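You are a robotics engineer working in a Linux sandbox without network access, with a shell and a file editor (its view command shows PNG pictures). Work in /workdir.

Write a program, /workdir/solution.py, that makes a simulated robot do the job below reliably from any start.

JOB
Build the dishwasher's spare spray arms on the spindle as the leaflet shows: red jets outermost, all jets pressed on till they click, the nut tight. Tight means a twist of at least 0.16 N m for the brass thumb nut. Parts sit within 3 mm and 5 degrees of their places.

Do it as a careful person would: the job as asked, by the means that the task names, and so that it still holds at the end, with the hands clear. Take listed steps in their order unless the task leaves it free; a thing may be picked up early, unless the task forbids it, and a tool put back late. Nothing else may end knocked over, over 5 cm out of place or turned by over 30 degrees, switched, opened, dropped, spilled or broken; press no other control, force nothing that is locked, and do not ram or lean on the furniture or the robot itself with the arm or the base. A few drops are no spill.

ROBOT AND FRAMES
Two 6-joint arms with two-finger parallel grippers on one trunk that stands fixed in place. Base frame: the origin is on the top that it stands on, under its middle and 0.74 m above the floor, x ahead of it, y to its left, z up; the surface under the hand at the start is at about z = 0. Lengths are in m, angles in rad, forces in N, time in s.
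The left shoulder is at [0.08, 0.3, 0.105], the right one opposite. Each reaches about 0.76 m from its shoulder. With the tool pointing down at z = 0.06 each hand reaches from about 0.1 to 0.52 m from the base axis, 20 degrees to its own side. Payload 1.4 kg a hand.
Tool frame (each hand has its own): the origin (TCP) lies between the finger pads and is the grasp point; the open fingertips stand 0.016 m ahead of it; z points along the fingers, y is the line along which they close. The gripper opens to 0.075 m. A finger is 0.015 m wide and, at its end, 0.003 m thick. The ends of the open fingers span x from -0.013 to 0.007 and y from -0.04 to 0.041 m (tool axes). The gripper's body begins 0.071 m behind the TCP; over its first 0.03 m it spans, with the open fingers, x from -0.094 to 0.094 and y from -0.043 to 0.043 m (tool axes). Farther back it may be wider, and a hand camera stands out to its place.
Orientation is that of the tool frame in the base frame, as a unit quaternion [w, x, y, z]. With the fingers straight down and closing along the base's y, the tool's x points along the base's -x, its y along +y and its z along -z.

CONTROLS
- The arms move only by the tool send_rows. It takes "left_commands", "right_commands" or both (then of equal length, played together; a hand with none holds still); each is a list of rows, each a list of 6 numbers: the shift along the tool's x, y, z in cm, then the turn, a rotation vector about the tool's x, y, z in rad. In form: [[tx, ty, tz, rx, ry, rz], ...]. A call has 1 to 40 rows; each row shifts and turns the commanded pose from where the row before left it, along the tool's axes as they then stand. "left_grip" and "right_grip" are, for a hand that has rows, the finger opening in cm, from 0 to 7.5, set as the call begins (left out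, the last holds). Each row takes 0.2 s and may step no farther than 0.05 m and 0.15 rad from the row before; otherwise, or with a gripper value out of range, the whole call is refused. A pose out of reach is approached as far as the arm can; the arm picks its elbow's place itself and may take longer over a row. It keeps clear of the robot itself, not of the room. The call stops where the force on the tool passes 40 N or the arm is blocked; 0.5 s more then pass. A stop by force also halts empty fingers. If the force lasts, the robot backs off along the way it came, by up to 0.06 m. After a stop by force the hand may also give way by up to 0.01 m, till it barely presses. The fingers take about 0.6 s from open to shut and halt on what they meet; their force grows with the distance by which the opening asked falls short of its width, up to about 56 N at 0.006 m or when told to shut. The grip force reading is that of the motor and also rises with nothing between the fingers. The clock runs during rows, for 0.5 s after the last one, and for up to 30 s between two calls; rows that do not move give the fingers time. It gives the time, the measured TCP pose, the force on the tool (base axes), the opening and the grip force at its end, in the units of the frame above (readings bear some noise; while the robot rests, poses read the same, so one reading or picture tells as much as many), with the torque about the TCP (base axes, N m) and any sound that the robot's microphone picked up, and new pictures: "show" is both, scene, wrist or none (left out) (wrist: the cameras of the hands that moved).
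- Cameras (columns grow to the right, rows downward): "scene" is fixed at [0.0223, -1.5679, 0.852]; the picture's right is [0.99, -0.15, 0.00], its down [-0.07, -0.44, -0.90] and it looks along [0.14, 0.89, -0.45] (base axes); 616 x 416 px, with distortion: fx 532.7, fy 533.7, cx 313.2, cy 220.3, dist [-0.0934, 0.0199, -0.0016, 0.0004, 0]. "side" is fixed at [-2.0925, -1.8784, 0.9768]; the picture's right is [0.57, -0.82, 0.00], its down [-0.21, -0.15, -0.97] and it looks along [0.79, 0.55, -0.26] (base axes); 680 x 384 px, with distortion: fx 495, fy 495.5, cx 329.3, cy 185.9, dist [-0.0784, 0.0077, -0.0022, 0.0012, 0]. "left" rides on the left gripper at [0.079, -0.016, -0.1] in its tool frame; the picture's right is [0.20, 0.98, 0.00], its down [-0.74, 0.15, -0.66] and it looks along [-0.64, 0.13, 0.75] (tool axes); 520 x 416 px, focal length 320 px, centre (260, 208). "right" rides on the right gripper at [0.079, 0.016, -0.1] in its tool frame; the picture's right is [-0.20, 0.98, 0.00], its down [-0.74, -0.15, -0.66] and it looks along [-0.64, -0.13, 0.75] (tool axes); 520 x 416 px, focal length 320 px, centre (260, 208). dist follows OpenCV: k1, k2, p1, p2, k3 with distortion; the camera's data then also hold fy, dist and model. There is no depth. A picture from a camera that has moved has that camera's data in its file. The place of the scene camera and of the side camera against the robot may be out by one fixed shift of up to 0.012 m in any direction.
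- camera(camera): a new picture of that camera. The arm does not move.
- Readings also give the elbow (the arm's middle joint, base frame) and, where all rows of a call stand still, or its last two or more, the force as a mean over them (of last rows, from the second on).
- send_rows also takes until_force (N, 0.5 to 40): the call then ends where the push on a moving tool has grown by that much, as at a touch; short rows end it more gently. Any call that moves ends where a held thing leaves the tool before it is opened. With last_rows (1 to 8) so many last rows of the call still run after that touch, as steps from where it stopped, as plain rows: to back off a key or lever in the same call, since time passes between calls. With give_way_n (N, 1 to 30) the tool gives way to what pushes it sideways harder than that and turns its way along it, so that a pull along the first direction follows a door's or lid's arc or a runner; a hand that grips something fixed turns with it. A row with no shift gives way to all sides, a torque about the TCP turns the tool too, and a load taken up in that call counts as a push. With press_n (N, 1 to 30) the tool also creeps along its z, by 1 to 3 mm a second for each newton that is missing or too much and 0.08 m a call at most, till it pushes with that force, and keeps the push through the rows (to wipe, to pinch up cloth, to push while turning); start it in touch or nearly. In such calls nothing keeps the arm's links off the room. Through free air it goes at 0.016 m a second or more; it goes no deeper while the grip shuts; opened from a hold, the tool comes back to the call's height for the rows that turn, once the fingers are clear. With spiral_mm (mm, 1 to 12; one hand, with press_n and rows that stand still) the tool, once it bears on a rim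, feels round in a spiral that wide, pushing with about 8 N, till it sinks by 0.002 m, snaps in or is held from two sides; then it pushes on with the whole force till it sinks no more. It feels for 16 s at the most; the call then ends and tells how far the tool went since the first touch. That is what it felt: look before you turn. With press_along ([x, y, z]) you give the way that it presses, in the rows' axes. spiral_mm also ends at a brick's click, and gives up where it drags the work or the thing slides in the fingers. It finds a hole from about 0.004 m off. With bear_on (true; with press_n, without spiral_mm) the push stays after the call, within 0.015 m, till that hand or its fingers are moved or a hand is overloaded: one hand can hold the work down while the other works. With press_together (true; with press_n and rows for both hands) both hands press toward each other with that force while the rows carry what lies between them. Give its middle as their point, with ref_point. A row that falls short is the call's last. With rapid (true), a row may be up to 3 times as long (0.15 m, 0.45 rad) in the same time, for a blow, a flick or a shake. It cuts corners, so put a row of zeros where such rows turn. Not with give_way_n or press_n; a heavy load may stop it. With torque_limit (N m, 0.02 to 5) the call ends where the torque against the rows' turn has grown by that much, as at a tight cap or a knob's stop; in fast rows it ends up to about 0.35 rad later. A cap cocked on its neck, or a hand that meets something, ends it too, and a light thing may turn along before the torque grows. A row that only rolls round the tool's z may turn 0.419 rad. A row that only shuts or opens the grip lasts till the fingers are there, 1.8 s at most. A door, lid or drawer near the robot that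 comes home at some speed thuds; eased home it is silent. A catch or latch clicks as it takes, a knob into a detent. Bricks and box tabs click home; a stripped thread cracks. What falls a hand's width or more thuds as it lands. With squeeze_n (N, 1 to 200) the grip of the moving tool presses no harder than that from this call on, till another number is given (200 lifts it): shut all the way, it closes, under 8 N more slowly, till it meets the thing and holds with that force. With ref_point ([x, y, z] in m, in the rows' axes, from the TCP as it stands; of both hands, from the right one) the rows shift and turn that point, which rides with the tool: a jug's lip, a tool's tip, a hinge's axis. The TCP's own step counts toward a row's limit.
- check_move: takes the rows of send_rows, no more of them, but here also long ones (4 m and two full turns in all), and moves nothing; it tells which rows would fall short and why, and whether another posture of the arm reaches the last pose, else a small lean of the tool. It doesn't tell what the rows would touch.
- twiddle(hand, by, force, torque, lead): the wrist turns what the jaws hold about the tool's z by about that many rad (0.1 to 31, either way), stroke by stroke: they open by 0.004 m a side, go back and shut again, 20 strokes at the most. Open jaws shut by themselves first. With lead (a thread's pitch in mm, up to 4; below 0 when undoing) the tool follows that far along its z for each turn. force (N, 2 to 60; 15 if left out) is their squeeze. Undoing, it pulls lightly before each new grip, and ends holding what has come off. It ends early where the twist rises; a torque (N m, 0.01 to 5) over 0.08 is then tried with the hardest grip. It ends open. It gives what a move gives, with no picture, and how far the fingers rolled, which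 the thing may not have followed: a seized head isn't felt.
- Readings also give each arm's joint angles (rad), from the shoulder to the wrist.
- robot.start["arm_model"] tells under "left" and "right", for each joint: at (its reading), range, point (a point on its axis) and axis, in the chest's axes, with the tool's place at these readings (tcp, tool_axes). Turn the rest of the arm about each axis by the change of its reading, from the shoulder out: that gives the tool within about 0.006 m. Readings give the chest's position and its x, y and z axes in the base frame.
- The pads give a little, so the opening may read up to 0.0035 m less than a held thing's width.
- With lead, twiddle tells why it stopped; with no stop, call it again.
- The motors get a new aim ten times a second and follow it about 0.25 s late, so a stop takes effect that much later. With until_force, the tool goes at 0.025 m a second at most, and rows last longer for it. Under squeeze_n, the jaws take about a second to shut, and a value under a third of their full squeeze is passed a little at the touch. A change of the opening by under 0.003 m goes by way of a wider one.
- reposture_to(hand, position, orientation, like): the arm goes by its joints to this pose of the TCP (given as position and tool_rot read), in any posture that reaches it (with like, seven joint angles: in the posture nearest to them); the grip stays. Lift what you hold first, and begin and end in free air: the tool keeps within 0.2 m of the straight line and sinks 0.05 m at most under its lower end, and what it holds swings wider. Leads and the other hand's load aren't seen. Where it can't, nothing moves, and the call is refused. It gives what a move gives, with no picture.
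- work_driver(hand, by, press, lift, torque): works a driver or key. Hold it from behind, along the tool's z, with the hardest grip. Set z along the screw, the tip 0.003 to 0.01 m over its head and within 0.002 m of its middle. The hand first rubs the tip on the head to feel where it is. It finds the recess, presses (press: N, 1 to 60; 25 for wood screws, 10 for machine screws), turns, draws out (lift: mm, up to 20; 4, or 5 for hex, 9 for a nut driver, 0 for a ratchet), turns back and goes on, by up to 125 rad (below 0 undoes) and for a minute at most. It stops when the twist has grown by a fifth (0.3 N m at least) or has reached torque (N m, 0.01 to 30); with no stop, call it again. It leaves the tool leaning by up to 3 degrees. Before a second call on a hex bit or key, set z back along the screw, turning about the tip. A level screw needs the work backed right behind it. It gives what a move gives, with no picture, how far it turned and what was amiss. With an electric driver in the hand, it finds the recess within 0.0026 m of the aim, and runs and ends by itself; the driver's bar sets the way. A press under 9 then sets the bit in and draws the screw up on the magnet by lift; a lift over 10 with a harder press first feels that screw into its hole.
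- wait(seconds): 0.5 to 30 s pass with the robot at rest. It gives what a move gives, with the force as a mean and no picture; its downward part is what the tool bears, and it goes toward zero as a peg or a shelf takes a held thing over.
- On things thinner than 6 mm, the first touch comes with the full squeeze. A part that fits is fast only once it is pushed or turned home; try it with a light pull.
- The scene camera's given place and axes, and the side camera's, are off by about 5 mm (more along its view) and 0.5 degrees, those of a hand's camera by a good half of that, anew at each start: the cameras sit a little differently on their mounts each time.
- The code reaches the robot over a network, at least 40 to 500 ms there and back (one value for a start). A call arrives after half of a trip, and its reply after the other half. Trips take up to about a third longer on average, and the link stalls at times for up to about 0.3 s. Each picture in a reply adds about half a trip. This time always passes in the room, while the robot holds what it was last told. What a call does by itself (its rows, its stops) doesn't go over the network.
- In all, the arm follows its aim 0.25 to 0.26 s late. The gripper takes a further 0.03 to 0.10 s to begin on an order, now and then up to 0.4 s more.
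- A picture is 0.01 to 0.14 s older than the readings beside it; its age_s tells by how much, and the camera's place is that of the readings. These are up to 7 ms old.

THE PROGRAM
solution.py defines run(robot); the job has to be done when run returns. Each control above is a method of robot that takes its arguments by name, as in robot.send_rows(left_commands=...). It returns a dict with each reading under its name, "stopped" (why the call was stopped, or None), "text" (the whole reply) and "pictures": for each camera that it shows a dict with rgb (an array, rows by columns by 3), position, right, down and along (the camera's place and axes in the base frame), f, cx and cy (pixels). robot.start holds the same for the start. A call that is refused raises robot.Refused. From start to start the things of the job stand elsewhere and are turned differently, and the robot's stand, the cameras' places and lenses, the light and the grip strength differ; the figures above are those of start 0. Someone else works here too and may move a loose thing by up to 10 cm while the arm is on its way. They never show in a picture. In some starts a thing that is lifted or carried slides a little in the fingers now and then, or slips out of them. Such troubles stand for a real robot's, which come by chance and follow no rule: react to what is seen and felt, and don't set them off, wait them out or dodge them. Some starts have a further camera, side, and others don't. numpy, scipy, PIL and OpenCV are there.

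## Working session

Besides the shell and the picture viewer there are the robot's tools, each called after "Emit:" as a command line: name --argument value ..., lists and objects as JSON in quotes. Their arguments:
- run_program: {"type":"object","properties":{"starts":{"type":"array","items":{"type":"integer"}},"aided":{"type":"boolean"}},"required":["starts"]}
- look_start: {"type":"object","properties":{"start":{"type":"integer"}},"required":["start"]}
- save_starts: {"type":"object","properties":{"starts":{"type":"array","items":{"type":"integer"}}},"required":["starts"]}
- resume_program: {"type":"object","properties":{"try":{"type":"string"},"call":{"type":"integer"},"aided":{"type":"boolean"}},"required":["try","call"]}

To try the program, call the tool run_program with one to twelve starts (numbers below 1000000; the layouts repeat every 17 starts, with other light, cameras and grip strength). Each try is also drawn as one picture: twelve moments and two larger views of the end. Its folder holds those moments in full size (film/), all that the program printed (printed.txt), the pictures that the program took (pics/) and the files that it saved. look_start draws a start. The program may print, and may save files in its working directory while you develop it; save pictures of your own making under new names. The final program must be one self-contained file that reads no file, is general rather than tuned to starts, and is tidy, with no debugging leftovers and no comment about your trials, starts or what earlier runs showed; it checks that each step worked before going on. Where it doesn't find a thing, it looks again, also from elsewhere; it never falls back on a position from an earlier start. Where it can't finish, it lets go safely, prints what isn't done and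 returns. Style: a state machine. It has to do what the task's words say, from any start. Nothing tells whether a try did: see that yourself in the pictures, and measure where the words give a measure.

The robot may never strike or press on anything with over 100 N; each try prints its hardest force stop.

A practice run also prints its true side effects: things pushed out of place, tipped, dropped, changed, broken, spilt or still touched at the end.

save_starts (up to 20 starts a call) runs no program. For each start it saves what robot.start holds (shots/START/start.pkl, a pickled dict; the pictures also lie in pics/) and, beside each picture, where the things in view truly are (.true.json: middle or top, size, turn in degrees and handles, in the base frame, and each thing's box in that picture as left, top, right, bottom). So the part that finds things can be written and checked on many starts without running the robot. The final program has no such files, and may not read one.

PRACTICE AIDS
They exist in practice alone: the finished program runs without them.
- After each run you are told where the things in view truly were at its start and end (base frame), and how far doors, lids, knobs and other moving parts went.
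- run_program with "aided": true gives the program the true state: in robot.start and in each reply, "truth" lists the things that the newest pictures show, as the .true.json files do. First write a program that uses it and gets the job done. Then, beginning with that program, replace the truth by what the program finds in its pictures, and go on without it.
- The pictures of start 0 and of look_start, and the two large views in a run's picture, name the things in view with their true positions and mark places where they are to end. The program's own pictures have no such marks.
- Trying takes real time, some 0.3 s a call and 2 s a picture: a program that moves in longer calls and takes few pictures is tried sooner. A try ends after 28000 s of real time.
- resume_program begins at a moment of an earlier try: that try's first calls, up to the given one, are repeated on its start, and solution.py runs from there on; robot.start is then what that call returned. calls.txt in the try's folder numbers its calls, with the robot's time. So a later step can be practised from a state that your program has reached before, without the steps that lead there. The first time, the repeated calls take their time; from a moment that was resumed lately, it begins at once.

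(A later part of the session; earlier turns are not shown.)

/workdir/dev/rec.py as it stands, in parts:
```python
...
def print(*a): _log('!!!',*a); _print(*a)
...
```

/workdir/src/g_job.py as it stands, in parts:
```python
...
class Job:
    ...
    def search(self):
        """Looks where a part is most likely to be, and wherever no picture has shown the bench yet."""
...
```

```bash
cd /workdir; python3 - <<'E'
import re,glob,numpy as np
R=[]
for f in sorted(glob.glob('runs/040_*/log.txt')):
    for l in open(f):
        if 'precontact' in l:
            m=re.search(r'believed \[(.*?)\] true \[(.*?)\] head (\S+) d (\S+) tilt (\S+)',l)
            b=np.array(m[1].split(),float);t=np.array(m[2].split(),float)
            R.append([*b,*t,float(m[3]),float(m[4]),float(m[5])])
R=np.array(R)
for name,sel in (('head0',abs(R[:,6])<90),('head180',abs(R[:,6])>90)):
    r=R[sel]
    print(name,len(r),'bel',r[:,:3].mean(0).round(2),r[:,:3].std(0).round(2),'true',r[:,3:6].mean(0).round(2),r[:,3:6].std(0).round(2),'diff',(r[:,3:6]-r[:,:3]).mean(0).round(2),(r[:,3:6]-r[:,:3]).std(0).round(2))
E
cat src/g_job.py | head -330
```

```text
head0 43 bel [ 1.34  0.14 11.43] [0.54 0.82 1.63] true [ 0.87  0.3  11.39] [0.93 1.02 1.84] diff [-0.47  0.16 -0.05] [0.86 0.74 0.66]
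head180 59 bel [ 0.04  0.07 10.78] [0.48 0.53 0.92] true [ 0.47  0.05 10.62] [0.84 0.82 1.03] diff [ 0.42 -0.02 -0.16] [0.79 0.78 0.62]


# ---------------------------------------------------------------------------- the job

# Joint postures that together show the bench in reach of a hand; the last is out of the other's way.
SURVEY = np.array([
    [0.0, -0.4, 2.0, 1.1, 1.2, -1.3], [0.8, 0.0, 1.7, 1.4, 1.9, -1.6], [0.7, -0.1, 1.8, 1.35, 1.6, 0.0],
    [0.7, -0.6, 2.1, 1.1, 1.9, 1.2], [0.9, 0.4, 1.0, 1.4, 1.9, 0.9], [0.4, 0.4, 1.2, 1.3, 1.4, 1.3],
    [0.4, 0.2, 1.4, 1.4, 1.3, 1.7], [0.7, 0.2, 1.4, 1.3, 1.2, 1.8], [0.6, -0.1, 1.6, 1.4, 1.3, 1.9],
    [0.3, -0.3, 1.9, 1.4, 1.2, 1.5], [-0.2, 0.0, 1.7, 1.3, 1.1, 1.4], [-0.5, 0.4, 1.1, 1.2, 1.2, 1.8],
    [-0.6, 0.2, 1.1, 1.4, 1.2, 1.9], [-0.7, 0.1, 1.4, 1.4, 1.2, 1.8], [-1.1, -0.3, 1.9, 1.4, 1.1, 1.7],
    [-1.0, -0.2, 1.7, 1.4, 1.2, 1.3], [-1.3, -0.4, 2.0, 1.4, 1.3, 1.8], [-1.4, -0.1, 1.8, 1.4, 1.3, 1.0],
    [-0.9, -0.2, 1.8, 1.4, 1.57, 0.0]])
PARK = SURVEY[-1]
JOINT_STEP = 0.14
AWKWARD = 2.5            # a carry that costs more is better made by way of a free spot
# Where a jet is sent till it clicks: height over its seat and shift along the bar. The soft arm makes
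# about 0.5 N of each millimetre. The sweeps find a nipple that was missed; the last steps lift it off again.
PRESSING = np.array([(-2, 0), (-6, 0), (-10, 0), (-14, 0), (3, 0), (3, 5), (3, -5), (2, 0), (-6, 0), (-14, 0),
                     (2, 0), (2, 8), (2, -8), (2, 0), (-8, 0), (-16, 0), (-22, 0),
                     (-8, 0), (0, 0), (4, 0), (8, 0), (12, 0)]) * 1e-3
# How far aside a part is set down, try by try, till its hole finds the spindle; x is the hand's heading.
PECKS = np.vstack([np.zeros(3), 0.003 * level(np.radians([90, 270, 30, 210, 330, 150]))])


class Stuck(Exception):
    """The job can't go on."""


class Job:
    """The state machine. Each state is a method that returns the next one."""

    def __init__(self, robot):
        self.robot = robot
        self.hands = [Hand(robot, side) for side in ("right", "left")]
        self.bench = Bench(self.hands)
        self.hand = self.hands[0]        # the one at work
        self.window = {}                 # for each hand, a picture masked by its open fingers only
        self.plan = None
        self.hold = None                 # of the part in the hand
        self.blocked = None              # a thing that no hand can get at
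        self.cleared = set()             # things that need no moving aside
        self.doubted = []                # places where a hand came and did not see its part
        self.wanted = None               # weights over the bench of where to search
        self.turning = None
        self.swung = None                # an arm that a failed press may have turned
        self.nut_seat = None             # where the hand has to take the nut's foot
        self.lead = np.zeros(3)          # how far the hand is sent beyond it
        self.tight = False
        self.tries = Counter()

    def run(self):
        state = self.survey
        while state is not None:
            try:
                state = state()
            except (Halted, self.robot.Refused) as reason:
                print("stopped:", reason)
                state = self.recover if state != self.give_up else None
            except Stuck as reason:
                print("can't go on:", reason)
                state = self.give_up if state != self.give_up else None
        undone = [kind.name for kind in PARTS if self.bench.missing(kind)] + ["tightening the nut"] * (not self.tight)
        print("not done: " + ", ".join(undone) if undone else "done")

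    @property
    def step(self):
        return len(self.bench.stack) + len(self.bench.jets)

    @property
    def nut(self):
        """Where the nut's foot is, on the thread."""
        return self.nut_seat + self.bench.proud * UP

    def count(self, what, most):
        """Counts a try at something, within the present step of the leaflet."""
        key = what, self.step
        self.tries[key] += 1
        if self.tries[key] > most:
            raise Stuck(f"too many tries at {what}")
        return self.tries[key]

    # -- moving and looking

    def use(self, hand):
        """Makes this the hand at work, with the other one out of its way."""
        if hand is not self.hand:
            self.park()
            self.hand = hand

    def park(self):
        if np.abs(self.hand.aim - PARK).max() > 0.01:
            self.travel(joints=PARK, opening=OPEN)

    def travel(self, pose=None, joints=None, opening=None):
        """Takes the hand up, across, and down to a pose (or to a posture in the open)."""
        hand, obstacles = self.hand, Obstacles(self.bench, self.hand)
        up = column(Body(hand, hand.opening, self.hold), obstacles, *hand.planned(hand.aim), hand.aim)
        body = Body(hand, hand.opening if opening is None else opening, self.hold)
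        ends = up[-1], joints if pose is None else column(body, obstacles, *pose)[-1]
        corners = route(body, obstacles, *ends) or route(body, obstacles, *ends, rolls=(-1.6, -0.8, 0.0, 0.8, 1.6))
        if corners is None:
            hand.troublesome.append(joints if pose is None else hand.solve(*pose)[0])
            raise Halted("no clear way")
        if len(up) > 1:
            hand.glide(up[1:])
        hand.sag = hand.sag / 2
        legs = [polyline([a, b], JOINT_STEP) for a, b in zip(corners, corners[1:]) if a is not b]
        path = np.vstack([np.vstack([leg, leg[-1]]) for leg in legs])
        hand.follow(path, rest=1, opening=opening)
        hand.anchor()
        if pose is not None and np.linalg.norm(hand.settle(*pose, 0.004, 0.003, tries=2, spacing=0.01)) > 0.012:
            hand.abandon_move()
            hand.anchor()
            raise Halted("the arm strays from its way")

    def held_corners(self):
        position, axes = self.hand.now()
        return None if self.hold is None else position + self.hold.corners() @ axes.T

    def look(self, expected=None):
        shot = self.hand.shot()
        self.bench.observe(shot, self.held_corners(), expected)
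        self.bench.adjust(2)
        return shot.locate()

    def look_at(self, points, weights):
        """Takes a picture from where it shows the most of these points."""
        view = plan_view(self.bench, self.window, points, weights, self.count("looking", 60))
        if view is None:
            raise Stuck("no place to look from")
        self.use(view[0])
        self.travel(joints=view[1], opening=OPEN)
        return self.look()

    def look_for(self, arm):
        """Looks from one place after another, till a picture shows how an arm on the spindle stands."""
        bench = self.bench
        while arm not in bench.arms_seen:
            swings = [0.0] if self.count(f"seeing the {arm.name}", 16) % 2 else [0.0, 0.8, 1.6, 2.4]
            points = [bench.nipple(arm, d, bench.yaws[arm] + swing) for d in arm.nipples for swing in swings]
            self.look_at(points + 0.012 * UP, np.ones(len(points)))

    def rise(self, opening):
        """Lets go, and goes straight up as far as is needed and possible."""
        hand, self.hold = self.hand, None
        hand.grip(opening)
        hand.glide(column(Body(hand, opening), Obstacles(self.bench, hand), *hand.planned(hand.aim), hand.aim), 6)

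    def measure_hold(self, shot, loose):
        """Corrects the hold by where a picture shows the part. Gives the shift, or None if it doesn't sit as it should."""
        hold, kind = self.hold, self.hold.kind
        position, axes = self.hand.pose(shot.prepare().joints)
        upward, pivot = axes @ hold.axes[:, 2], position + axes @ GRASP_POINT
        top = position + axes @ hold.foot + kind.height * upward
        fitted, quality = trace_part(shot, kind, top, 0.005 if kind.is_jet else 0.006, upward, 0.03)
        swings = [] if kind.is_jet else [rotation(angle * axes[:, 1]) for angle in (-0.3, 0.3)]
        swung = [trace_part(shot, kind, pivot + turn @ (top - pivot), 0.006, turn @ upward, 0.03)[1] for turn in swings]
        if quality < 0.52 or max(swung, default=0) > quality + 0.03:
            return None
        shift = shot.shift_onto(shot.project(fitted), top, loose)
        hold.foot = hold.foot + shift @ axes
        hold.foot[1] = np.clip(hold.foot[1], -0.0008, 0.0008)
        if kind.is_arm:
            yaw = hold.yaw(axes)
            found, score = bar_yaw(shot, kind, top + shift, yaw + np.radians(np.arange(-20, 20, 0.4)))
            if score > 0.4:
                hold.axes = hold.axes @ rotation((found - yaw) * UP)
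        return shift

    def sight_goal(self, shot):
        """Where the held part's foot has to go, as this hand sees it from close by; None if that isn't known."""
        bench, goal = self.bench, self.plan.goal
        if goal.nipple:
            (arm, distance), top = goal.nipple, bench.nipple(*goal.nipple)
            pixel, swing = find_nipple(shot, arm, top), 15 * distance * level(bench.yaws[arm] + np.pi / 2)
            if pixel is None and arm is self.swung and arm not in bench.arms_seen:
                return None
            return top - NIPPLE * UP + (0 if pixel is None else shot.shift_onto(pixel, top, swing))
        foot, last = bench.axis(self.hold.kind.seat), bench.spindle.sightings[-1]
        if last.joints is not shot.joints:
            return foot
        return foot + shot.shift_onto(last.bearing * shot.focal + shot.centre, bench.spindle.top + last.lift * UP)

    def holding(self):
        """Whether the fingers are as far apart as the planned hold has them."""
        return -0.004 < self.hand.opening - self.plan.hold.width < 0.002

    def held_foot(self):
        position, axes = self.hand.now()
        return position + axes @ self.hold.foot

    def over_goal(self, height, offset=0.0):
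        """The tool's pose that has the held part's foot this far above its goal."""
        return self.hold.tool_pose(self.plan.goal.foot + height * UP + offset, self.plan.place_yaw)

    def hand_relative(self, offsets):
        """Offsets along and across the hand's heading, in base axes."""
        return offsets @ rotation(heading_of(self.hand.now()[1]) * UP).T

    # -- states: finding out

    def survey(self):
        self.count("the survey", 3)
        for hand in self.hands:
            if np.abs(hand.aim - hand.chain.home).max() < 0.05:
                lifts = hand.now()[0] + np.array([[0, 0, 0.02], [0, 0, 0.04], [-0.01, 0, 0.06]])
                hand.follow(hand.solve(lifts, tool_axes(0.0, np.array([0.05, 0.2, 0.35])), hand.joints)[0])
                hand.anchor()
        self.hands[1].follow(polyline([self.hands[1].aim, PARK], JOINT_STEP))
        shots = []
        for hand in self.hands:
            for posture in SURVEY:
                hand.follow(polyline([hand.aim, posture], JOINT_STEP), rest=2)
                shots.append(hand.shot())
            self.window[hand] = copy(shots[-1]).prepare()
            self.window[hand].clear = cv2.erode(self.window[hand].clear, np.ones((41, 41)), borderValue=0)
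        return self.choose if self.bench.survey(shots) else self.survey

    def search(self):
        """Looks where a part is most likely to be, and wherever no picture has shown the bench yet."""
        points = self.bench.axis(0) + BENCH_GRID
        if self.wanted is None:
            self.wanted = self.bench.unseen + 0.02
            if self.doubted:
                self.wanted += 4 * np.exp(-(np.linalg.norm((points - self.doubted[-1])[:, :2], axis=1) / 0.1) ** 2)
            self.wanted *= (np.min([np.linalg.norm(points - h.chain.shoulder, axis=1) for h in self.hands], 0) < 0.66) & \
                (points[:, 0] > 0.03)
        shot = self.look_at(points, self.wanted)
        self.wanted *= np.where(shot.shows(points), 0.15, 1)
        self.wanted *= np.where(replace(self.window[self.hand], place=shot.place, axes=shot.axes).shows(points), 0.6, 1)
        return self.choose

    def choose(self):
        """Decides what comes next."""
        bench = self.bench
        if self.swung is not None:
            self.look_for(self.swung)
            self.swung = None
        kind = next((kind for kind in PARTS if bench.missing(kind)), None)
        if kind is None:
            return self.inspect if self.tight else self.reach_nut
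        fallen = [thing for thing in bench.loose() if thing.kind.fallen is kind]
        if not bench.loose(kind) and not fallen:
            return self.search
        if kind is WIDE and any(len(bench.loose(k)) < bench.missing(k) for k in PARTS) and self.tries["stocktaking"] < 8:
            self.tries["stocktaking"] += 1
            return self.search
        self.wanted = None
        self.count("the " + kind.name, 40)
        if not bench.loose(kind):
            self.blocked, self.plan = fallen[0], plan_upending(bench, fallen[0])
            return self.unblock if self.plan is None else self.fetch
        if kind is WIDE and self.plan_clearing():
            return self.fetch
        tolerance = 0.035 if kind in (BUSH, NUT) else 0.15
        astray = [arm for arm in bench.yaws if abs(bench.astray(arm)) > tolerance and self.tries[arm, kind] < 4]
        later = bench.foreseen(kind) if astray else bench
        self.plan = plan_fitting(later, bench.loose(kind)[:bench.missing(kind)], goals_for(later, kind))
        leaning = bench.leans(self.plan.thing)
        if self.plan.cost > AWKWARD or leaning:
            relay = plan_relay(bench, self.plan.thing, self.plan.goal.nipple)
            if relay is not None and (relay.cost < self.plan.cost or leaning):
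                self.plan = relay
                return self.fetch
        if self.plan.cost == np.inf:
            self.blocked = self.plan.thing
            return self.unblock
        if astray:
            self.tries[astray[0], kind] += 1
            self.turning = astray[0], bench.astray(astray[0])
            return self.turn_arm
        return self.fetch

    def unblock(self):
        """No hand can get at a part: looks at it closely, then turns the arms away or moves a neighbour aside."""
        bench, thing = self.bench, self.blocked
        if self.count(f"getting at the {thing.kind.name}", 10) % 3 != 1:
            yaws = plan_unblocking(bench, thing)
            if yaws is not None:
                self.turning = max(((arm, yaws[arm] - bench.yaws[arm]) for arm in yaws), key=lambda turn: abs(turn[1]))
                return self.turn_arm
            for other in sorted(bench.loose(), key=thing.gap):
                if other is not thing and thing.gap(other) < 0.06:
                    self.plan = plan_upending(bench, other) if other.kind.fallen else plan_relay(bench, other)
                    if self.plan is not None:
                        return self.fetch
        self.look_at(circle(thing.top, 0.03, count=8)[0], np.ones(8))
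        return self.choose

    def plan_clearing(self):
        """Plans to move aside a part that the arms would hinder once they are on. False if there is none."""
        for kind in PARTS[PARTS.index(WIDE) + 1:]:
            later = self.bench.foreseen(kind)
            things = [thing for thing in self.bench.loose(kind)[:kind.count] if thing not in self.cleared]
            plans = carries(later, things, goals_for(later, kind)) if things else {}
            for thing in things:
                cost = min(plan.cost for plan in plans.values() if plan.thing is thing)
                self.plan = plan_relay(self.bench, thing) if cost > AWKWARD else None
                if self.plan is not None and self.plan.cost < cost + 1:
                    return True
                self.cleared.add(thing)
        return False

    # -- states: carrying

    def fetch(self):
        """Goes above the part, and makes sure that it still lies there."""
        plan, thing = self.plan, self.plan.thing
        self.use(plan.hand)
        top, yaw = thing.top.copy(), thing.yaw
        self.travel(plan.hold.tool_pose(thing.foot + HOVER * UP, plan.pick_yaw), opening=plan.opening)
        shot = self.look(thing)
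        if thing.misses == np.inf:
            print(f"the {thing.kind.name} doesn't lie as it seemed to")
            return self.choose
        if not thing.seen_in(shot.joints) and all(np.linalg.norm(top - place) > 0.01 for place in self.doubted):
            print(f"the {thing.kind.name} isn't where it was")
            self.doubted.append(top)
            self.bench.strike_off(thing)
            return self.choose
        joints = self.hand.solve(*plan.hold.tool_pose(thing.foot, plan.pick_yaw))[0]
        clear = Obstacles(self.bench, self.hand, thing).clearance(*Body(self.hand, plan.opening).at(joints))
        turned = abs(wrap(thing.yaw - yaw, np.pi)) > 0.1 if thing.kind.is_arm else abs(wrap(thing.yaw - yaw)) > 0.3
        if np.linalg.norm(thing.top - top) > 0.005 or turned or clear < 0.001:
            return self.choose
        return self.grasp

    def grasp(self):
        hand, plan, thing = self.hand, self.plan, self.plan.thing
```

```bash
cd /workdir; cat src/g_job.py | tail -n +331
```

```text
        position, axes = plan.hold.tool_pose(thing.foot, plan.pick_yaw)
        hand.settle(position + (thing.kind.height - thing.kind.grip + 0.002) * UP, axes, 0.002, 0.003, tries=2)
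        arrived = hand.settle(position, axes, 0.0012, 0.0012, tries=4)[2] < 0.004
        position, axes = hand.now()
        if arrived:
            hand.grip(0)
        self.bench.strike_off(thing)
        if not self.holding():
            print(f"the fingers didn't get the {thing.kind.name}")
            self.doubted.append(thing.top)
            self.rise(plan.opening)
            self.look()
            return self.choose
        if plan.release is not None:
            self.hold = plan.release
            return self.upend
        self.hold = replace(plan.hold, foot=(thing.foot - position) @ axes * [1, 0, 1], lean=0.0,
                            axes=axes.T @ rotation(plan.pick_yaw * UP) @ rotation([plan.hold.lean, 0, 0]))
        self.measure_hold(hand.shot(), 0.8 * UP)
        if plan.goal.nipple and self.hold.fingertips < 0.002 and self.tries[thing] < 3:
            # So deep in the fingers, a jet can't click: they would land on the bar first.
            self.tries[thing] += 1
            thing.top = self.held_foot() + thing.kind.height * UP
            self.hold = None
            hand.grip(plan.opening)
            return self.grasp
        plan.hold = replace(plan.hold, lean=0.0)
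        return self.carry

    def carry(self):
        """Brings the part above its goal, and looks at both."""
        self.count("carrying", 30)
        plan, kind = self.plan, self.hold.kind
        if plan.goal.nipple:
            plan.goal.foot = self.bench.nipple(*plan.goal.nipple) - NIPPLE * UP
        cost, plan.place_yaw = place_options(self.bench, self.hand, [self.hold], plan.goal)[0]
        if cost == np.inf:
            return self.find_spot
        planned = plan.goal.foot
        self.travel(self.over_goal(plan.goal.hover))
        shot = self.look()
        if not self.holding():
            return self.recover
        shift = self.measure_hold(shot, 2 * UP)
        if plan.goal.aside:
            return self.put_down
        if shift is None:
            print(f"the {kind.name} has shifted in the fingers")
            return self.find_spot
        plan.goal.foot = self.sight_goal(shot)
        if plan.goal.foot is None:
            print("the nipple isn't where it was")
            return self.find_spot
        if np.linalg.norm(plan.goal.foot - planned) > 0.01:
            return self.carry
        return self.press if kind.is_jet else self.start_nut if kind is NUT else self.thread

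    def upend(self):
        """Brings a fallen part above a free spot, and tilts it on the way."""
        self.count("carrying", 30)
        self.travel(self.over_goal(self.plan.goal.hover))
        return self.put_down

    def find_spot(self):
        """The part can't be fitted as it is held, so it is to be put down."""
        for spot in free_spots(self.bench, self.hold.kind):
            if place_options(self.bench, self.hand, [self.hold], spot)[0][0] < np.inf:
                self.plan.goal = spot
                return self.carry
        raise Stuck("no free spot on the mat")

    def put_down(self):
        kind, foot = self.hold.kind, self.plan.goal.foot
        self.hand.settle(*self.over_goal(0.0), 0.003, 0.0012, tries=2, spacing=0.004)
        self.rise(2 * kind.radius + ROOMY)
        self.look()
        if all(np.linalg.norm(thing.foot - foot) > 0.02 for thing in self.bench.loose()):
            self.doubted.append(foot)
        return self.choose

    # -- states: fitting

    def thread(self):
        """Lowers a part over the spindle's tip and shoulder to its seat."""
        hand, kind, bench = self.hand, self.hold.kind, self.bench
        heights = np.array([SPINDLE_TIP + 0.004, SHOULDER + 0.004, SHOULDER - 0.009, kind.seat + 0.003]) - kind.seat
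        offset = 0.0
        hand.settle(*self.over_goal(heights[0]), 0.001, 0.003)
        for above, below in zip(heights, heights[1:]):
            sag = hand.sag
            for attempt, offset in enumerate(offset + self.hand_relative(PECKS)):
                if attempt:
                    hand.sag = sag
                    hand.settle(*self.over_goal(above, offset), 0.001, 0.003, tries=2)
                if hand.settle(*self.over_goal(below, offset), 0.002, 0.003, tries=2)[2] < 0.004:
                    break
            else:
                print(f"the {kind.name} doesn't slide down")
                hand.sag = sag
                return self.back_off("threading")
        if not self.holding():
            return self.recover
        bench.stack.append(kind)
        if kind.is_arm:
            bench.yaws[kind] = self.plan.place_yaw
        self.rise(2 * kind.radius + ROOMY)
        return self.check_stack

    def back_off(self, what):
        """Lifts a part that didn't go on, for another try; each second time, it is put down and gripped anew."""
        self.hand.glide(self.hand.line(*self.over_goal(self.plan.goal.hover), 0.005))
        return self.carry if self.count(what, 11) % 2 else self.find_spot

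    def check_stack(self):
        """Makes sure by a picture that the last part sits on the spindle."""
        bench, shot = self.bench, self.look()
        top = bench.axis(bench.stack_sections()[-1][2])
        for _ in range(3):
            if bench.spindle.seen_in(shot.joints):
                return self.choose
            shot = self.look_at(circle(top, 0.02, count=8)[0] + 0.01 * UP, np.ones(8))
        if not bench.spindle.seen_in(shot.joints):
            print(f"the {bench.stack[-1].name} isn't on the spindle")
            bench.yaws.pop(bench.stack.pop(), None)
            self.tight = False
            self.doubted.append(top)
        return self.choose

    def press(self):
        """Presses a jet onto its nipple till it clicks."""
        hand, kind, goal = self.hand, self.hold.kind, self.plan.goal
        along = np.sign(goal.nipple[1]) * level(self.bench.yaws[goal.nipple[0]])
        # The arm tips outward under the push, and slanted fingers let the jet sit back a little.
        aside = 0.6 * PECKS[max(self.tries["pressing", self.step] - 1, 0) % len(PECKS)]
        goal.foot = goal.foot + 0.0007 * along + self.hand_relative(aside + [0.0007, 0, 0])
        hand.settle(*self.over_goal(NIPPLE + 0.003), 0.001, 0.002)
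        for height, shift in PRESSING:
            hand.glide(hand.line(*self.over_goal(height, shift * along), 0.002), calming=3)
            if hand.clicked:
                return self.leave_jet
        print(f"the {kind.name} didn't click")
        self.swung = goal.nipple[0]
        return self.back_off("pressing")

    def leave_jet(self):
        """Eases the push on a jet that has clicked, and lets go of it, unless it is heard to pop off again."""
        hand, kind, goal = self.hand, self.hold.kind, self.plan.goal
        position, axes = hand.now()
        hand.glide(hand.line(position - max((self.held_foot() - goal.foot)[2], 0) * UP, axes, 0.005))
        hand.grip(2 * kind.radius + ROOMY)
        if not hand.clicked:
            print(f"the {kind.name} has popped off again")
            hand.grip(0)
            return self.back_off("pressing")
        hand.clicked = False
        self.bench.jets[goal.nipple] = kind
        self.rise(2 * kind.radius + ROOMY)
        self.look()
        return self.choose

    def turn_arm(self):
        """Turns an arm on the spindle, with a finger on each side of its bar."""
        bench, (arm, angle) = self.bench, self.turning
        self.count("turning the arms", 20)
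        for angle in np.clip(angle, -0.8, 0.8) * np.array([1, 0.5, 0.25]):
            if (found := plan_turn(bench, arm, angle)) is not None:
                break
        else:
            print(f"no hand can turn the {arm.name} just now")
            return self.choose
        (hand, hold), target, foot = found, bench.yaws[arm] + angle, bench.axis(arm.seat)
        self.use(hand)
        planned, width = bench.yaws[arm], 2 * arm.half_width
        self.travel(hold.tool_pose(foot + 0.03 * UP, planned), opening=width + ROOMY)
        self.look()
        if abs(bench.yaws[arm] - planned) > 0.06:
            return self.choose
        hand.settle(*hold.tool_pose(foot, bench.yaws[arm]), 0.002, 0.002, tries=2)
        arc = np.linspace(bench.yaws[arm], target, int(abs(angle) / 0.04) + 3)
        hand.glide(hand.solve(*hold.tool_pose(foot, np.r_[[arc[0]] * 3, arc]), hand.aim)[0], opening=width + 0.002)
        hand.settle(*hold.tool_pose(foot, target), 0.0008, 0.002)
        hand.grip(0, squeeze=12)      # takes up the slack
        bench.yaws[arm] = target
        self.rise(width + ROOMY)
        self.look()
        return self.choose

    def nut_arc(self, hold, foot, turn):
        """Joint waypoints that take the hand round the nut, to this far clockwise from a stroke's beginning."""
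        done = wrap(self.plan.place_yaw - hold.yaw(self.hand.planned(self.hand.aim)[1]))
        turns = np.linspace(done, turn, int(abs(turn - done) / 0.12) + 2)[1:]
        return self.hand.solve(*hold.tool_pose(foot, self.plan.place_yaw - turns))[0]

    def start_nut(self):
        """Presses the nut lightly on the spindle's tip and turns it, till a light pull shows that the thread has it."""
        hand, goal, on_tip = self.hand, self.plan.goal, SPINDLE_TIP - NUT.seat
        for offset in self.hand_relative(PECKS + [0.001, 0, 0]):      # slanted fingers let it sit back a little
            hand.settle(*self.over_goal(on_tip + 0.004, offset), 0.0008, 0.002)
            hand.glide(hand.line(*self.over_goal(on_tip - 0.009, offset), 0.002), calming=3)
            hand.follow(self.nut_arc(self.hold, goal.foot + offset + (on_tip - 0.013) * UP, YAWS[STROKE]), rest=1)
            (position, axes), foot = hand.now(), self.held_foot()
            hand.glide(hand.line(position + 0.012 * UP, axes, 0.004), calming=3)
            if not self.holding():
                return self.recover
            if (self.held_foot() - foot)[2] < 0.005:
                break
            hand.follow(self.nut_arc(self.hold, goal.foot + (on_tip + 0.009) * UP, 0.0))
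        else:
            print("the thread didn't take the nut")
            return self.back_off("starting the nut")
        self.nut_seat = goal.foot + (foot - goal.foot + offset) * [0.5, 0.5, 0]
        self.bench.stack.append(NUT)
        self.bench.proud = NUT_CATCHES - NUT.seat
        self.hold = None
        hand.glide(hand.line(position, axes, 0.005))
        return self.screw

    def reach_nut(self):
        """Brings the open fingers round the nut on its thread again."""
        plan = self.plan
        self.use(plan.hand)
        self.travel(plan.hold.tool_pose(self.nut + 0.02 * UP, plan.place_yaw), opening=2 * NUT.radius + ROOMY)
        self.hand.settle(*plan.hold.tool_pose(self.nut, plan.place_yaw))
        return self.tighten

    def regrip_nut(self):
        """Opens, goes back to a stroke's beginning, and learns how far the hand trails on that way."""
        hand, hold = self.hand, self.plan.hold
        hand.forget_sag()
        hand.follow(np.vstack([[hand.aim] * 3, self.nut_arc(hold, self.nut + self.lead, 0.0)]), rest=1,
                    opening=2 * NUT.radius + ROOMY)
        position, axes = hand.now()
        miss = position + axes @ hold.foot - self.nut
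        self.lead = np.clip(self.lead - 0.4 * miss, -0.005, 0.005)
        if np.abs(miss).max() > 0.003:
            hand.settle(*hold.tool_pose(self.nut, self.plan.place_yaw), 0.0025, 0.002)
            hand.forget_sag()
        return miss

    def screw(self):
        """Runs the nut down by one stroke, with a grip that slips when it bears."""
        hand = self.hand
        self.count("screwing the nut down", 45)
        self.bench.proud = max(0.0, self.bench.proud - NUT_PITCH * YAWS[STROKE] / (2 * np.pi))
        self.regrip_nut()
        stroke = self.nut_arc(self.plan.hold, self.nut + min(self.lead[2], 0) * UP, YAWS[STROKE])
        hand.follow(np.vstack([[hand.aim] * 5, stroke]), rest=1, opening=0, squeeze_n=35)
        if not self.holding():
            raise Halted("the fingers lost the nut")
        return self.tighten if hand.twist > 0.24 else self.screw

    def tighten(self):
        """Turns the nut on with the full grip, a little at a time, till the twist is well over what is asked."""
        self.regrip_nut()
        self.hand.grip(0)
        for turn in np.arange(0.055, 1.1, 0.055):
            self.hand.follow(self.nut_arc(self.plan.hold, self.nut, turn), rest=2)
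            if self.hand.twist > 0.45:
                self.tight, self.bench.proud = True, 0.0
                self.rise(2 * NUT.radius + ROOMY)
                return self.check_stack
        return self.screw

    # -- states: ending

    def inspect(self):
        """A last look at how the arms stand."""
        bench = self.bench
        for arm in reversed(bench.yaws):
            self.look_for(arm)
            if abs(bench.astray(arm)) > 0.02 and self.tries[arm, None] < 4:
                self.tries[arm, None] += 1
                self.turning = arm, bench.astray(arm)
                return self.turn_arm
        self.park()
        return None

    def recover(self):
        """After a stop or a slip: finds out what the hand holds, and goes on from there."""
        self.count("recovering", 10)
        if self.bench.spindle is None:
            return self.survey
        self.hand.forget_sag()
        if self.hold is not None and self.hand.clicked:
            return self.leave_jet
        if self.hold is not None and self.holding():
            return self.upend if self.hold.kind.fallen else self.carry
        if self.hold is not None:
            print(f"the {self.hold.kind.name} has slipped from the fingers")
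            self.doubted.append(self.held_foot())
        self.rise(min(OPEN, max(self.hand.opening + SNUG, 0.045 if NUT in self.bench.stack else 0.03)))
        if NUT in self.bench.stack:
            return self.check_stack
        self.look()
        return self.choose

    def give_up(self):
        """Puts down what the hand holds, on a free spot or else where it is, and takes the hand clear."""
        self.tries.clear()
        if self.hold is not None:
            with suppress(Halted, Stuck):
                self.find_spot()
                self.carry()
        if self.hold is not None:
            self.plan.goal = Goal(self.held_foot() * [1, 1, 0] + MAT * UP, HOVER, aside=True)
            self.plan.place_yaw = self.hold.yaw(self.hand.now()[1])
            self.put_down()
        if self.bench.spindle is not None:
            self.rise(min(OPEN, self.hand.opening + SNUG))
            self.park()
        return None


def run(robot):
    Job(robot).run()
```

```bash
cd /workdir; for s in 110 41 47 80; do echo == $s; cat runs/040_start$s/printed.txt | head -20; grep -n -i "left the tool" runs/040_start$s/log.txt runs/040_start$s/calls.txt | head; done
```

```text
== 110
the blue wash jet isn't where it was
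stopped: stopped in row 20 (right hand): the held thing left the tool; the commanded pose is now the measured one
done
clock 1607.2 cpu 124 calls 606
runs/040_start110/log.txt:386:      #577 HEARD None STOP stopped in row 20 (right hand): the held thing left the tool; the commanded pose is now the measured one
runs/040_start110/log.txt:387:!!! stopped: stopped in row 20 (right hand): the held thing left the tool; the commanded pose is now the measured one
== 41
the slide ring isn't where it was
the fingers didn't get the slide ring
the blue wash jet isn't where it was
the red drive jet isn't where it was
the thin rinse arm isn't where it was
stopped: stopped in row 19 (left hand): the held thing left the tool; the commanded pose is now the measured one
done
clock 2092.8 cpu 160 calls 721
runs/040_start41/log.txt:462:      #664 HEARD None STOP stopped in row 19 (left hand): the held thing left the tool; the commanded pose is now the measured one
runs/040_start41/log.txt:463:!!! stopped: stopped in row 19 (left hand): the held thing left the tool; the commanded pose is now the measured one
== 47
the brass thumb nut isn't where it was
the yellow rinse jet didn't click
the yellow rinse jet didn't click
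done
clock 1964.6 cpu 140 calls 690
== 80
stopped: stopped in row 10 (left hand): the held thing left the tool; the commanded pose is now the measured one
the brass thumb nut has slipped from the fingers
done
clock 1798.1 cpu 128 calls 577
runs/040_start80/log.txt:345:      #490 HEARD None STOP stopped in row 10 (left hand): the held thing left the tool; the commanded pose is now the measured one
runs/040_start80/log.txt:346:!!! stopped: stopped in row 10 (left hand): the held thing left the tool; the commanded pose is now the measured one
```

```bash
cd /workdir; cat src/a_base.py src/b_hand.py
```

```text
"""Builds the dishwasher's spray arm set on its spindle.

The hands first survey the bench with their cameras. That gives a map of the parts and,
from the same pictures, the errors of the arms' readings. A state machine (class Job) then
takes the parts in the leaflet's order: it plans a grasp, looks again, picks, fits, and
checks the fit. Lengths are in m and angles in rad, in the base frame unless noted.
"""
from collections import Counter
from contextlib import suppress
from copy import copy
from dataclasses import dataclass, field, replace
from itertools import combinations, permutations, product

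import cv2
import numpy as np
from scipy.spatial.transform import Rotation

cv2.setNumThreads(1)


# ---------------------------------------------------------------------------- geometry

UP = np.array([0.0, 0.0, 1.0])
LEAST_ELBOW_BEND = 0.5       # with a straighter elbow the arm strays from its rows


def wrap(angle, period=2 * np.pi):
    return (angle + period / 2) % period - period / 2


def unit(vectors):
    return vectors / np.maximum(np.linalg.norm(vectors, axis=-1, keepdims=True), 1e-12)


def level(angle):
    """Horizontal unit vectors at these angles from the base's x."""
    angle = np.asarray(angle, float)
    return np.stack([np.cos(angle), np.sin(angle), np.zeros_like(angle)], -1)


def rotation(vector):
    return Rotation.from_rotvec(vector).as_matrix()


def rotation_vector(matrix):
    return Rotation.from_matrix(matrix).as_rotvec()


def tool_axes(heading, tilt):
    """Fingers down and tilted toward `heading`, closing along a level line across it."""
    heading, tilt = np.broadcast_arrays(heading, tilt)
    across = level(heading + np.pi / 2)
    along = np.sin(tilt)[..., None] * level(heading) - np.cos(tilt)[..., None] * UP
    return np.stack([np.cross(across, along), across, along], -1)


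def heading_of(axes):
    return np.arctan2(-axes[..., 0, 1], axes[..., 1, 1])


def polyline(corners, spacing):
    """Points along straight lines through the corners, without the first corner."""
    corners = np.asarray(corners, float)
    pieces = []
    for a, b in zip(corners[:-1], corners[1:]):
        count = max(1, int(np.ceil(np.linalg.norm((b - a) / spacing))))
        pieces.append(np.linspace(a, b, count + 1)[1:])
    return np.concatenate(pieces)


class Chain:
    """Kinematics of one arm as its readings give them, for many postures at once."""

    def __init__(self, model, chest):
        self.used = [i for i, (low, high) in enumerate(model["range"]) if high > low]
        self.home = np.array(model["at"])[self.used]
        self.low, self.high = np.array(model["range"])[self.used].T
        self.low[2] = LEAST_ELBOW_BEND
        self.points = np.array(model["point"])[self.used] + chest
        self.axes = unit(np.array(model["axis"], float)[self.used])
        self.crosses = np.cross(np.eye(3), self.axes[:, None])
        self.tcp = np.array(model["tcp"]) + chest
        self.tool = Rotation.from_matrix(np.array(model["tool_axes"]).T).as_matrix()
        self.shoulder = self.points[0]

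    def forward(self, joints, jacobian=False):
        turn, shift = np.eye(3), np.zeros(3)
        axes, points = [], []
        for i, (point, cross) in enumerate(zip(self.points, self.crosses)):
            angle = (joints[..., i] - self.home[i])[..., None, None]
            pivot = turn @ point + shift
            turn = turn @ (np.eye(3) + np.sin(angle) * cross + (1 - np.cos(angle)) * (cross @ cross))
            shift = pivot - turn @ point
            axes.append(turn @ self.axes[i])
            points.append(turn @ point + shift)
        position = turn @ self.tcp + shift
        if not jacobian:
            return position, turn @ self.tool
        axes, points = np.stack(axes, -2), np.stack(points, -2)
        columns = np.concatenate([np.cross(axes, position[..., None, :] - points), axes], -1)
        return position, turn @ self.tool, columns.swapaxes(-1, -2)

    def inverse(self, position, axes, seed=None):
        """Joint angles for these poses, and whether each pose was reached."""
        if seed is None:
            away = position - self.shoulder
            azimuth = np.arctan2(away[..., 1], away[..., 0])
            seed = np.broadcast_to(self.home, azimuth.shape + (6,)).copy()
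            seed[..., 0] += np.sign(self.axes[0, 2]) * azimuth
            seed[..., 5] += np.sign(self.axes[5, 2]) * wrap(heading_of(axes) - azimuth)
        joints = np.broadcast_to(seed, position.shape[:-1] + (6,)).copy()
        weight = np.array([1, 1, 1, 0.3, 0.3, 0.3])
        for _ in range(25):
            now, now_axes, columns = self.forward(joints, True)
            twist = 0.5 * np.cross(now_axes, axes, axis=-2).sum(-1)
            miss = np.concatenate([position - now, twist], -1) * weight
            size = np.linalg.norm(miss, axis=-1)
            if size.max() < 1e-5:
                break
            columns = columns * weight[:, None]
            rows = columns.swapaxes(-1, -2)
            step = (rows @ np.linalg.solve(columns @ rows + 1e-5 * np.eye(6), miss[..., None]))[..., 0]
            joints += step * 0.4 / np.maximum(np.abs(step).max(-1, keepdims=True), 0.4)
            joints = np.clip(joints, self.low - 0.2, self.high + 0.2)
        return joints, size < 3e-4


# ---------------------------------------------------------------------------- the hands

FRICTION = np.array([9, 24, 18, 14, 10, 10]) * 1e-3    # how far a joint trails its command
SHAKE = FRICTION * [1, 1, -1, 1, 1, 1]                 # frees all joints, hardly moves the TCP
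PLAY = np.array([3.1, 0.5, 0.2, 0.4, 1.2, 1.6]) * 1e-3  # of the gears, to each side
FLEX = np.array([0, 26, 5, 48, 130, 0]) * 1e-3         # bending for each metre of the hand's lever
HAND_MIDDLE = np.array([-0.044, 0.0, -0.1])
OPEN = 0.075

# What a hand's calibration holds, with the spread expected of it: offsets of the joint
# readings, shift and turn of the camera on its mount, shift and turn of the arm's base.
ERROR_SPREAD = np.r_[np.radians([0.3, 0.8, 0.8, 3, 1.3, 2.5]), [0.004] * 3, np.radians([0.35] * 3),
                     [0.02, 0.005, 0.008], np.radians([0.5, 1, 0.3])]


# A finger's outline in the tool frame: x, z and thickness. It flares out toward -x.
FINGER = np.array([(7, -55, 24), (7, -15, 7), (5, 16, 3), (-4, 16, 3), (-33, -15, 7),
                   (-50, -33, 15), (-100, -50, 22), (-100, -62, 24)]) * 1e-3
FINGERTIPS = np.array([[0.004, -0.0399, 0.0165], [0.004, 0.0399, 0.0165]])    # as pictured, when open


def gripper_pieces(opening):
    """Corners of the two fingers and of the palm, in the tool frame."""
    x, z, thickness = FINGER.T
    fingers = [np.vstack([np.c_[x, side * (opening / 2 + 0 * x), z], np.c_[x, side * (opening / 2 + thickness), z]])
               for side in (-1, 1)]
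    return fingers + [np.array(list(product((-0.1, 0.0), (-0.06, 0.06), (-0.062, -0.08))))]


class Halted(Exception):
    """A move did not run to its end."""


@dataclass(eq=False)
class Shot:
    """A wrist picture, with the state of the arm that took it."""
    hand: "Hand"
    rgb: np.ndarray
    joints: np.ndarray
    opening: float
    focal: float
    centre: np.ndarray
    place: np.ndarray = None
    axes: np.ndarray = None
    tones: np.ndarray = None
    clear: np.ndarray = None

    def locate(self):
        """Works out where the camera was, by the hand's present calibration."""
        self.place, self.axes = self.hand.camera(self.joints)
        return self

    def prepare(self):
        """Makes the log picture, in which contrast is the same in light and shade, and masks the gripper."""
        self.locate()
        self.tones = np.log(cv2.GaussianBlur(self.rgb.astype(np.float32), (0, 0), 0.6) + 10)
        self.clear = np.ones(self.rgb.shape[:2], np.float32)
        position, axes = self.hand.pose(self.joints)
        for piece in gripper_pieces(self.opening):
            self.hide(piece @ axes.T + position)
        return self

    def forget(self):
        self.tones = self.clear = None

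    def hide(self, points):
        """Masks the convex thing that has these corners."""
        points = points[(points - self.place) @ self.axes[:, 2] > 0.02]
        if len(points) > 2:
            cv2.fillConvexPoly(self.clear, cv2.convexHull(self.project(points).round().astype(np.int32)), 0)

    def project(self, points):
        local = (points - self.place) @ self.axes
        return local[..., :2] / np.maximum(local[..., 2:], 1e-3) * self.focal + self.centre

    def ray(self, pixels):
        flat = (pixels - self.centre) / self.focal
        return np.concatenate([flat, np.ones_like(flat[..., :1])], -1) @ self.axes.T

    def at_height(self, pixels, z):
        ray = self.ray(pixels)
        return self.place + ray * (z - self.place[2]) / np.minimum(ray[..., 2:], -1e-3)

    def shift_onto(self, pixel, point, loose=(0.0, 0.0, 0.0)):
        """The least shift that brings a point onto a pixel's ray; `loose` is a way that it goes more easily."""
        ray, weights = self.ray(pixel), np.linalg.inv(np.eye(3) + np.outer(loose, loose))
        return self.place + ray * (ray @ weights @ (point - self.place)) / (ray @ weights @ ray) - point

    def scale(self, point):
        """Pixels to the metre at this point."""
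        return self.focal / np.maximum((point - self.place) @ self.axes[:, 2], 1e-3)

    def steepness(self, point):
        """Sine of the angle at which the camera looks down on this point."""
        return unit(self.place - point)[..., 2]

    def sees(self, pixels):
        return sample(self.clear, pixels) > 0.99

    def shows(self, points):
        """Which points are in plain view: unmasked, near, and seen from well above."""
        return self.sees(self.project(points)) & (self.steepness(points) > 0.58) & \
            (np.linalg.norm(points - self.place, axis=-1) < 0.42) & ((points - self.place) @ self.axes[:, 2] > 0.05)


def sample(picture, pixels):
    """The picture's values at these pixels; zero outside it."""
    grid = np.float32(pixels).reshape(-1, pixels.shape[-2] if pixels.ndim > 1 else 1, 2)
    values = cv2.remap(picture, np.clip(grid, -9, 9999), None, cv2.INTER_LINEAR)
    return values.reshape(pixels.shape[:-1] + picture.shape[2:])


class Hand:
    """One arm with its gripper and camera. Poses here are true ones, not read ones."""

    def __init__(self, robot, side):
        start = robot.start
        self.robot, self.side = robot, side
        self.chain = Chain(start["arm_model"][side], np.array(start["chest position"]))
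        self.error = np.zeros(len(ERROR_SPREAD))
        self.sag = np.zeros(6)       # how far beyond its aim each joint is sent
        self.clicked = False         # whether a jet was heard to snap on, and not to pop off since
        self.troublesome = []        # postures that the arm could not be brought to
        self.camera_shifts = []      # of each picture: the tool's axes, the base's, and the way from TCP to camera
        self.read(start)
        self.resync()
        picture, axes = start["pictures"][side], self.chain.tool
        self.mount = axes.T @ (picture["position"] - self.chain.tcp), axes.T @ self.picture_axes(picture)

    @staticmethod
    def picture_axes(picture):
        columns = np.array([picture["right"], picture["down"], picture["along"]]).T
        return Rotation.from_matrix(columns).as_matrix()

    def read(self, reply):
        key = self.side + "_"
        w, x, y, z = reply[key + "tool_rot"]
        self.reading = np.array(reply[key + "position"]), Rotation.from_quat([x, y, z, w]).as_matrix()
        self.angles = list(reply[key + "joint angles"])
        self.joints = self.chain.inverse(*self.reading, np.array(self.angles)[self.chain.used])[0]
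        self.opening = reply[key + "width"]
        self.twist = reply[key + "wrist_torque"][2]
        sounds = str(reply.get("heard"))
        self.clicked = (self.clicked or "snap" in sounds) and "pop" not in sounds

    def resync(self):
        """After a stop the robot takes the measured pose for the commanded one."""
        self.command = self.reading
        self.ordered = self.aim = self.joints

    def check(self, reply, moving=True):
        """Reads a move's reply, and raises Halted if the move was cut short."""
        self.read(reply)
        fell_short = moving and any("reach" in key for key in reply)
        if reply["stopped"] or fell_short or "commanded pose is now" in reply["text"]:
            self.abandon_move()
            raise Halted(reply["stopped"] or "a pose was out of reach")

    def abandon_move(self):
        self.troublesome.append(self.aim)
        self.resync()

    def anchor(self):
        """Rows are relative; this absolute move makes sure of the commanded pose."""
        position, axes = self.command
        x, y, z, w = Rotation.from_matrix(axes).as_quat().tolist()
        with suppress(self.robot.Refused):
            self.check(self.robot.reposture_to(hand=self.side, position=position.tolist(), orientation=[w, x, y, z],
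                                               like=self.angles))

    def pose(self, joints, error=None):
        error = self.error if error is None else error
        position, axes = self.chain.forward(joints + error[:6])
        turn, base = rotation(error[15:18]), self.chain.shoulder
        return (position - base) @ turn.T + base + error[12:15], turn @ axes

    def camera(self, joints, error=None):
        error = self.error if error is None else error
        position, axes = self.pose(joints, error)
        place, turn = self.camera_in_tool(error)
        return position + axes @ place, axes @ turn

    def camera_in_tool(self, error=None):
        error = self.error if error is None else error
        return self.mount[0] + error[6:9], self.mount[1] @ rotation(error[9:12])

    def bending(self, joints):
        """How far the hand's weight turns the links away from their readings."""
        _, axes, columns = self.chain.forward(joints, True)
        lever = columns[..., 2, :] + np.cross(columns[..., 3:, :], (axes @ HAND_MIDDLE)[..., None], axis=-2)[..., 2, :]
        return -FLEX * lever

    def links(self, joints):
        """Where the links stand: bent, and behind the motors by the gears' play."""
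        return joints + self.bending(joints) - PLAY * np.tanh((self.ordered - joints) / 0.005)

    def now(self):
        return self.pose(self.links(self.joints))

    def planned(self, joints):
        return self.pose(joints + self.bending(joints))

    def solve(self, position, axes, seed=None):
        """Joint readings for true poses, and how far each is from a joint's limit."""
        turn, base = rotation(self.error[15:18]), self.chain.shoulder
        joints, reached = self.chain.inverse((position - self.error[12:15] - base) @ turn + base,
                                             turn.T @ axes, seed)
        joints = joints - self.error[:6]
        joints = joints - self.bending(joints)
        room = np.minimum(joints - self.chain.low, self.chain.high - joints).min(-1)
        return joints, np.where(reached, room, -1.0)

    def steps(self, orders):
        """Joint angles that lead through these, each no more than a row from the one before."""
        path = np.vstack([self.ordered, np.clip(orders, self.chain.low + 0.004, self.chain.high - 0.004)])
        positions, axes = self.chain.forward(path)
        turns = rotation_vector(axes[:-1].swapaxes(1, 2) @ axes[1:])
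        counts = np.maximum(np.linalg.norm(np.diff(positions, axis=0), axis=1) / 0.042,
                            np.linalg.norm(turns, axis=1) / 0.135)
        return np.concatenate([np.linspace(a, b, int(n) + 2)[1:] for a, b, n in zip(path, path[1:], counts)])

    def rows(self, steps):
        """Rows for these steps, and the pose they end at. The robot rounds rows, so each makes up for the last."""
        (position, axes), rows = self.command, []
        for next_position, next_axes in zip(*self.chain.forward(steps)):
            shift, turn = (100 * (next_position - position) @ axes).round(2), rotation_vector(axes.T @ next_axes).round(3)
            position, axes = position + axes @ shift / 100, axes @ rotation(turn)
            rows.append([*shift.tolist(), *turn.tolist()])
        return rows, (position, axes)

    def send(self, orders, opening=None, **options):
        steps = self.steps(orders)
        if opening is not None:
            options[self.side + "_grip"] = float(100 * np.clip(opening, 0, OPEN))
        for batch in np.split(steps, range(40, len(steps), 40)):
            rows, end = self.rows(batch)
            self.check(self.robot.send_rows(**{self.side + "_commands": rows}, **options), moving=np.any(rows))
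            self.ordered, self.command = batch[-1], end

    def follow(self, path, rest=0, **options):
        """Goes through joint waypoints, with the command ahead by each joint's friction."""
        steps = np.diff(np.vstack([self.aim, path]), axis=0)
        orders = path + self.sag + 0.8 * FRICTION * np.tanh(steps / 0.004)
        self.aim = path[-1]
        self.send(np.vstack([orders] + [orders[-1]] * rest), **options)

    def line(self, position, axes, spacing):
        """Joint waypoints of the straight way from where the hand is aimed to this pose."""
        start, start_axes = self.planned(self.aim)
        turn = rotation_vector(axes @ start_axes.T)
        count = int(max(np.linalg.norm(position - start) / spacing, np.linalg.norm(turn) / 0.1)) + 1
        shares = np.linspace(0, 1, count + 1)[1:, None]
        path, room = self.solve(start + shares * (position - start), rotation(shares * turn) @ start_axes, self.aim)
        if room.min() < -0.02:
            raise Halted("a pose is out of reach")
        return path

    def glide(self, path, calming=0, opening=None):
        """Goes through joint waypoints with a slight shake, so that friction holds no joint back."""
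        strength = np.r_[np.full(len(path), 1.3), np.linspace(1.6, 0.6, calming), 0, 0]
        path = np.vstack([path] + [path[-1]] * (calming + 2))
        self.aim = path[-1]
        self.send(path + self.sag + (strength * (-1) ** np.arange(len(path)))[:, None] * SHAKE, opening)

    def settle(self, position, axes, sideways=0.001, upright=0.0015, tries=3, spacing=0.005):
        """Goes straight to a pose and works off what is left of the error. Gives that rest."""
        for _ in range(tries):
            self.glide(self.line(position, axes, spacing), calming=12)
            miss = self.now()[0] - position
            behind = self.aim + self.bending(self.joints) - self.links(self.joints)
            self.sag = np.clip(self.sag + 0.7 * behind, -0.025, 0.025)
            if np.linalg.norm(miss[:2]) < sideways and abs(miss[2]) < upright:
                break
        return miss

    def grip(self, opening, squeeze=200):
        self.send(np.tile(self.ordered, (6 if opening == 0 else 4, 1)), opening=opening, squeeze_n=squeeze)

    def forget_sag(self):
        self.sag = np.zeros(6)

    def shot(self):
        """Takes a picture. Its camera's place is the read TCP, plus a shift in the tool's axes and one in the base's."""
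        picture = self.robot.camera(camera=self.side)["pictures"][self.side]
        axes = self.picture_axes(picture) @ self.mount[1].T
        self.camera_shifts.append(np.c_[axes, np.eye(3), picture["position"] - self.reading[0]])
        table = np.vstack(self.camera_shifts)
        shift = table[-3:, :6] @ np.linalg.lstsq(table[:, :6], table[:, 6], rcond=None)[0]
        joints = self.chain.inverse(picture["position"] - shift, axes, self.joints)[0]
        centre = np.array([picture["cx"], picture["cy"]]) - 0.5
        return Shot(self, np.asarray(picture["rgb"]), self.links(joints), self.opening, picture["f"], centre).locate()
```

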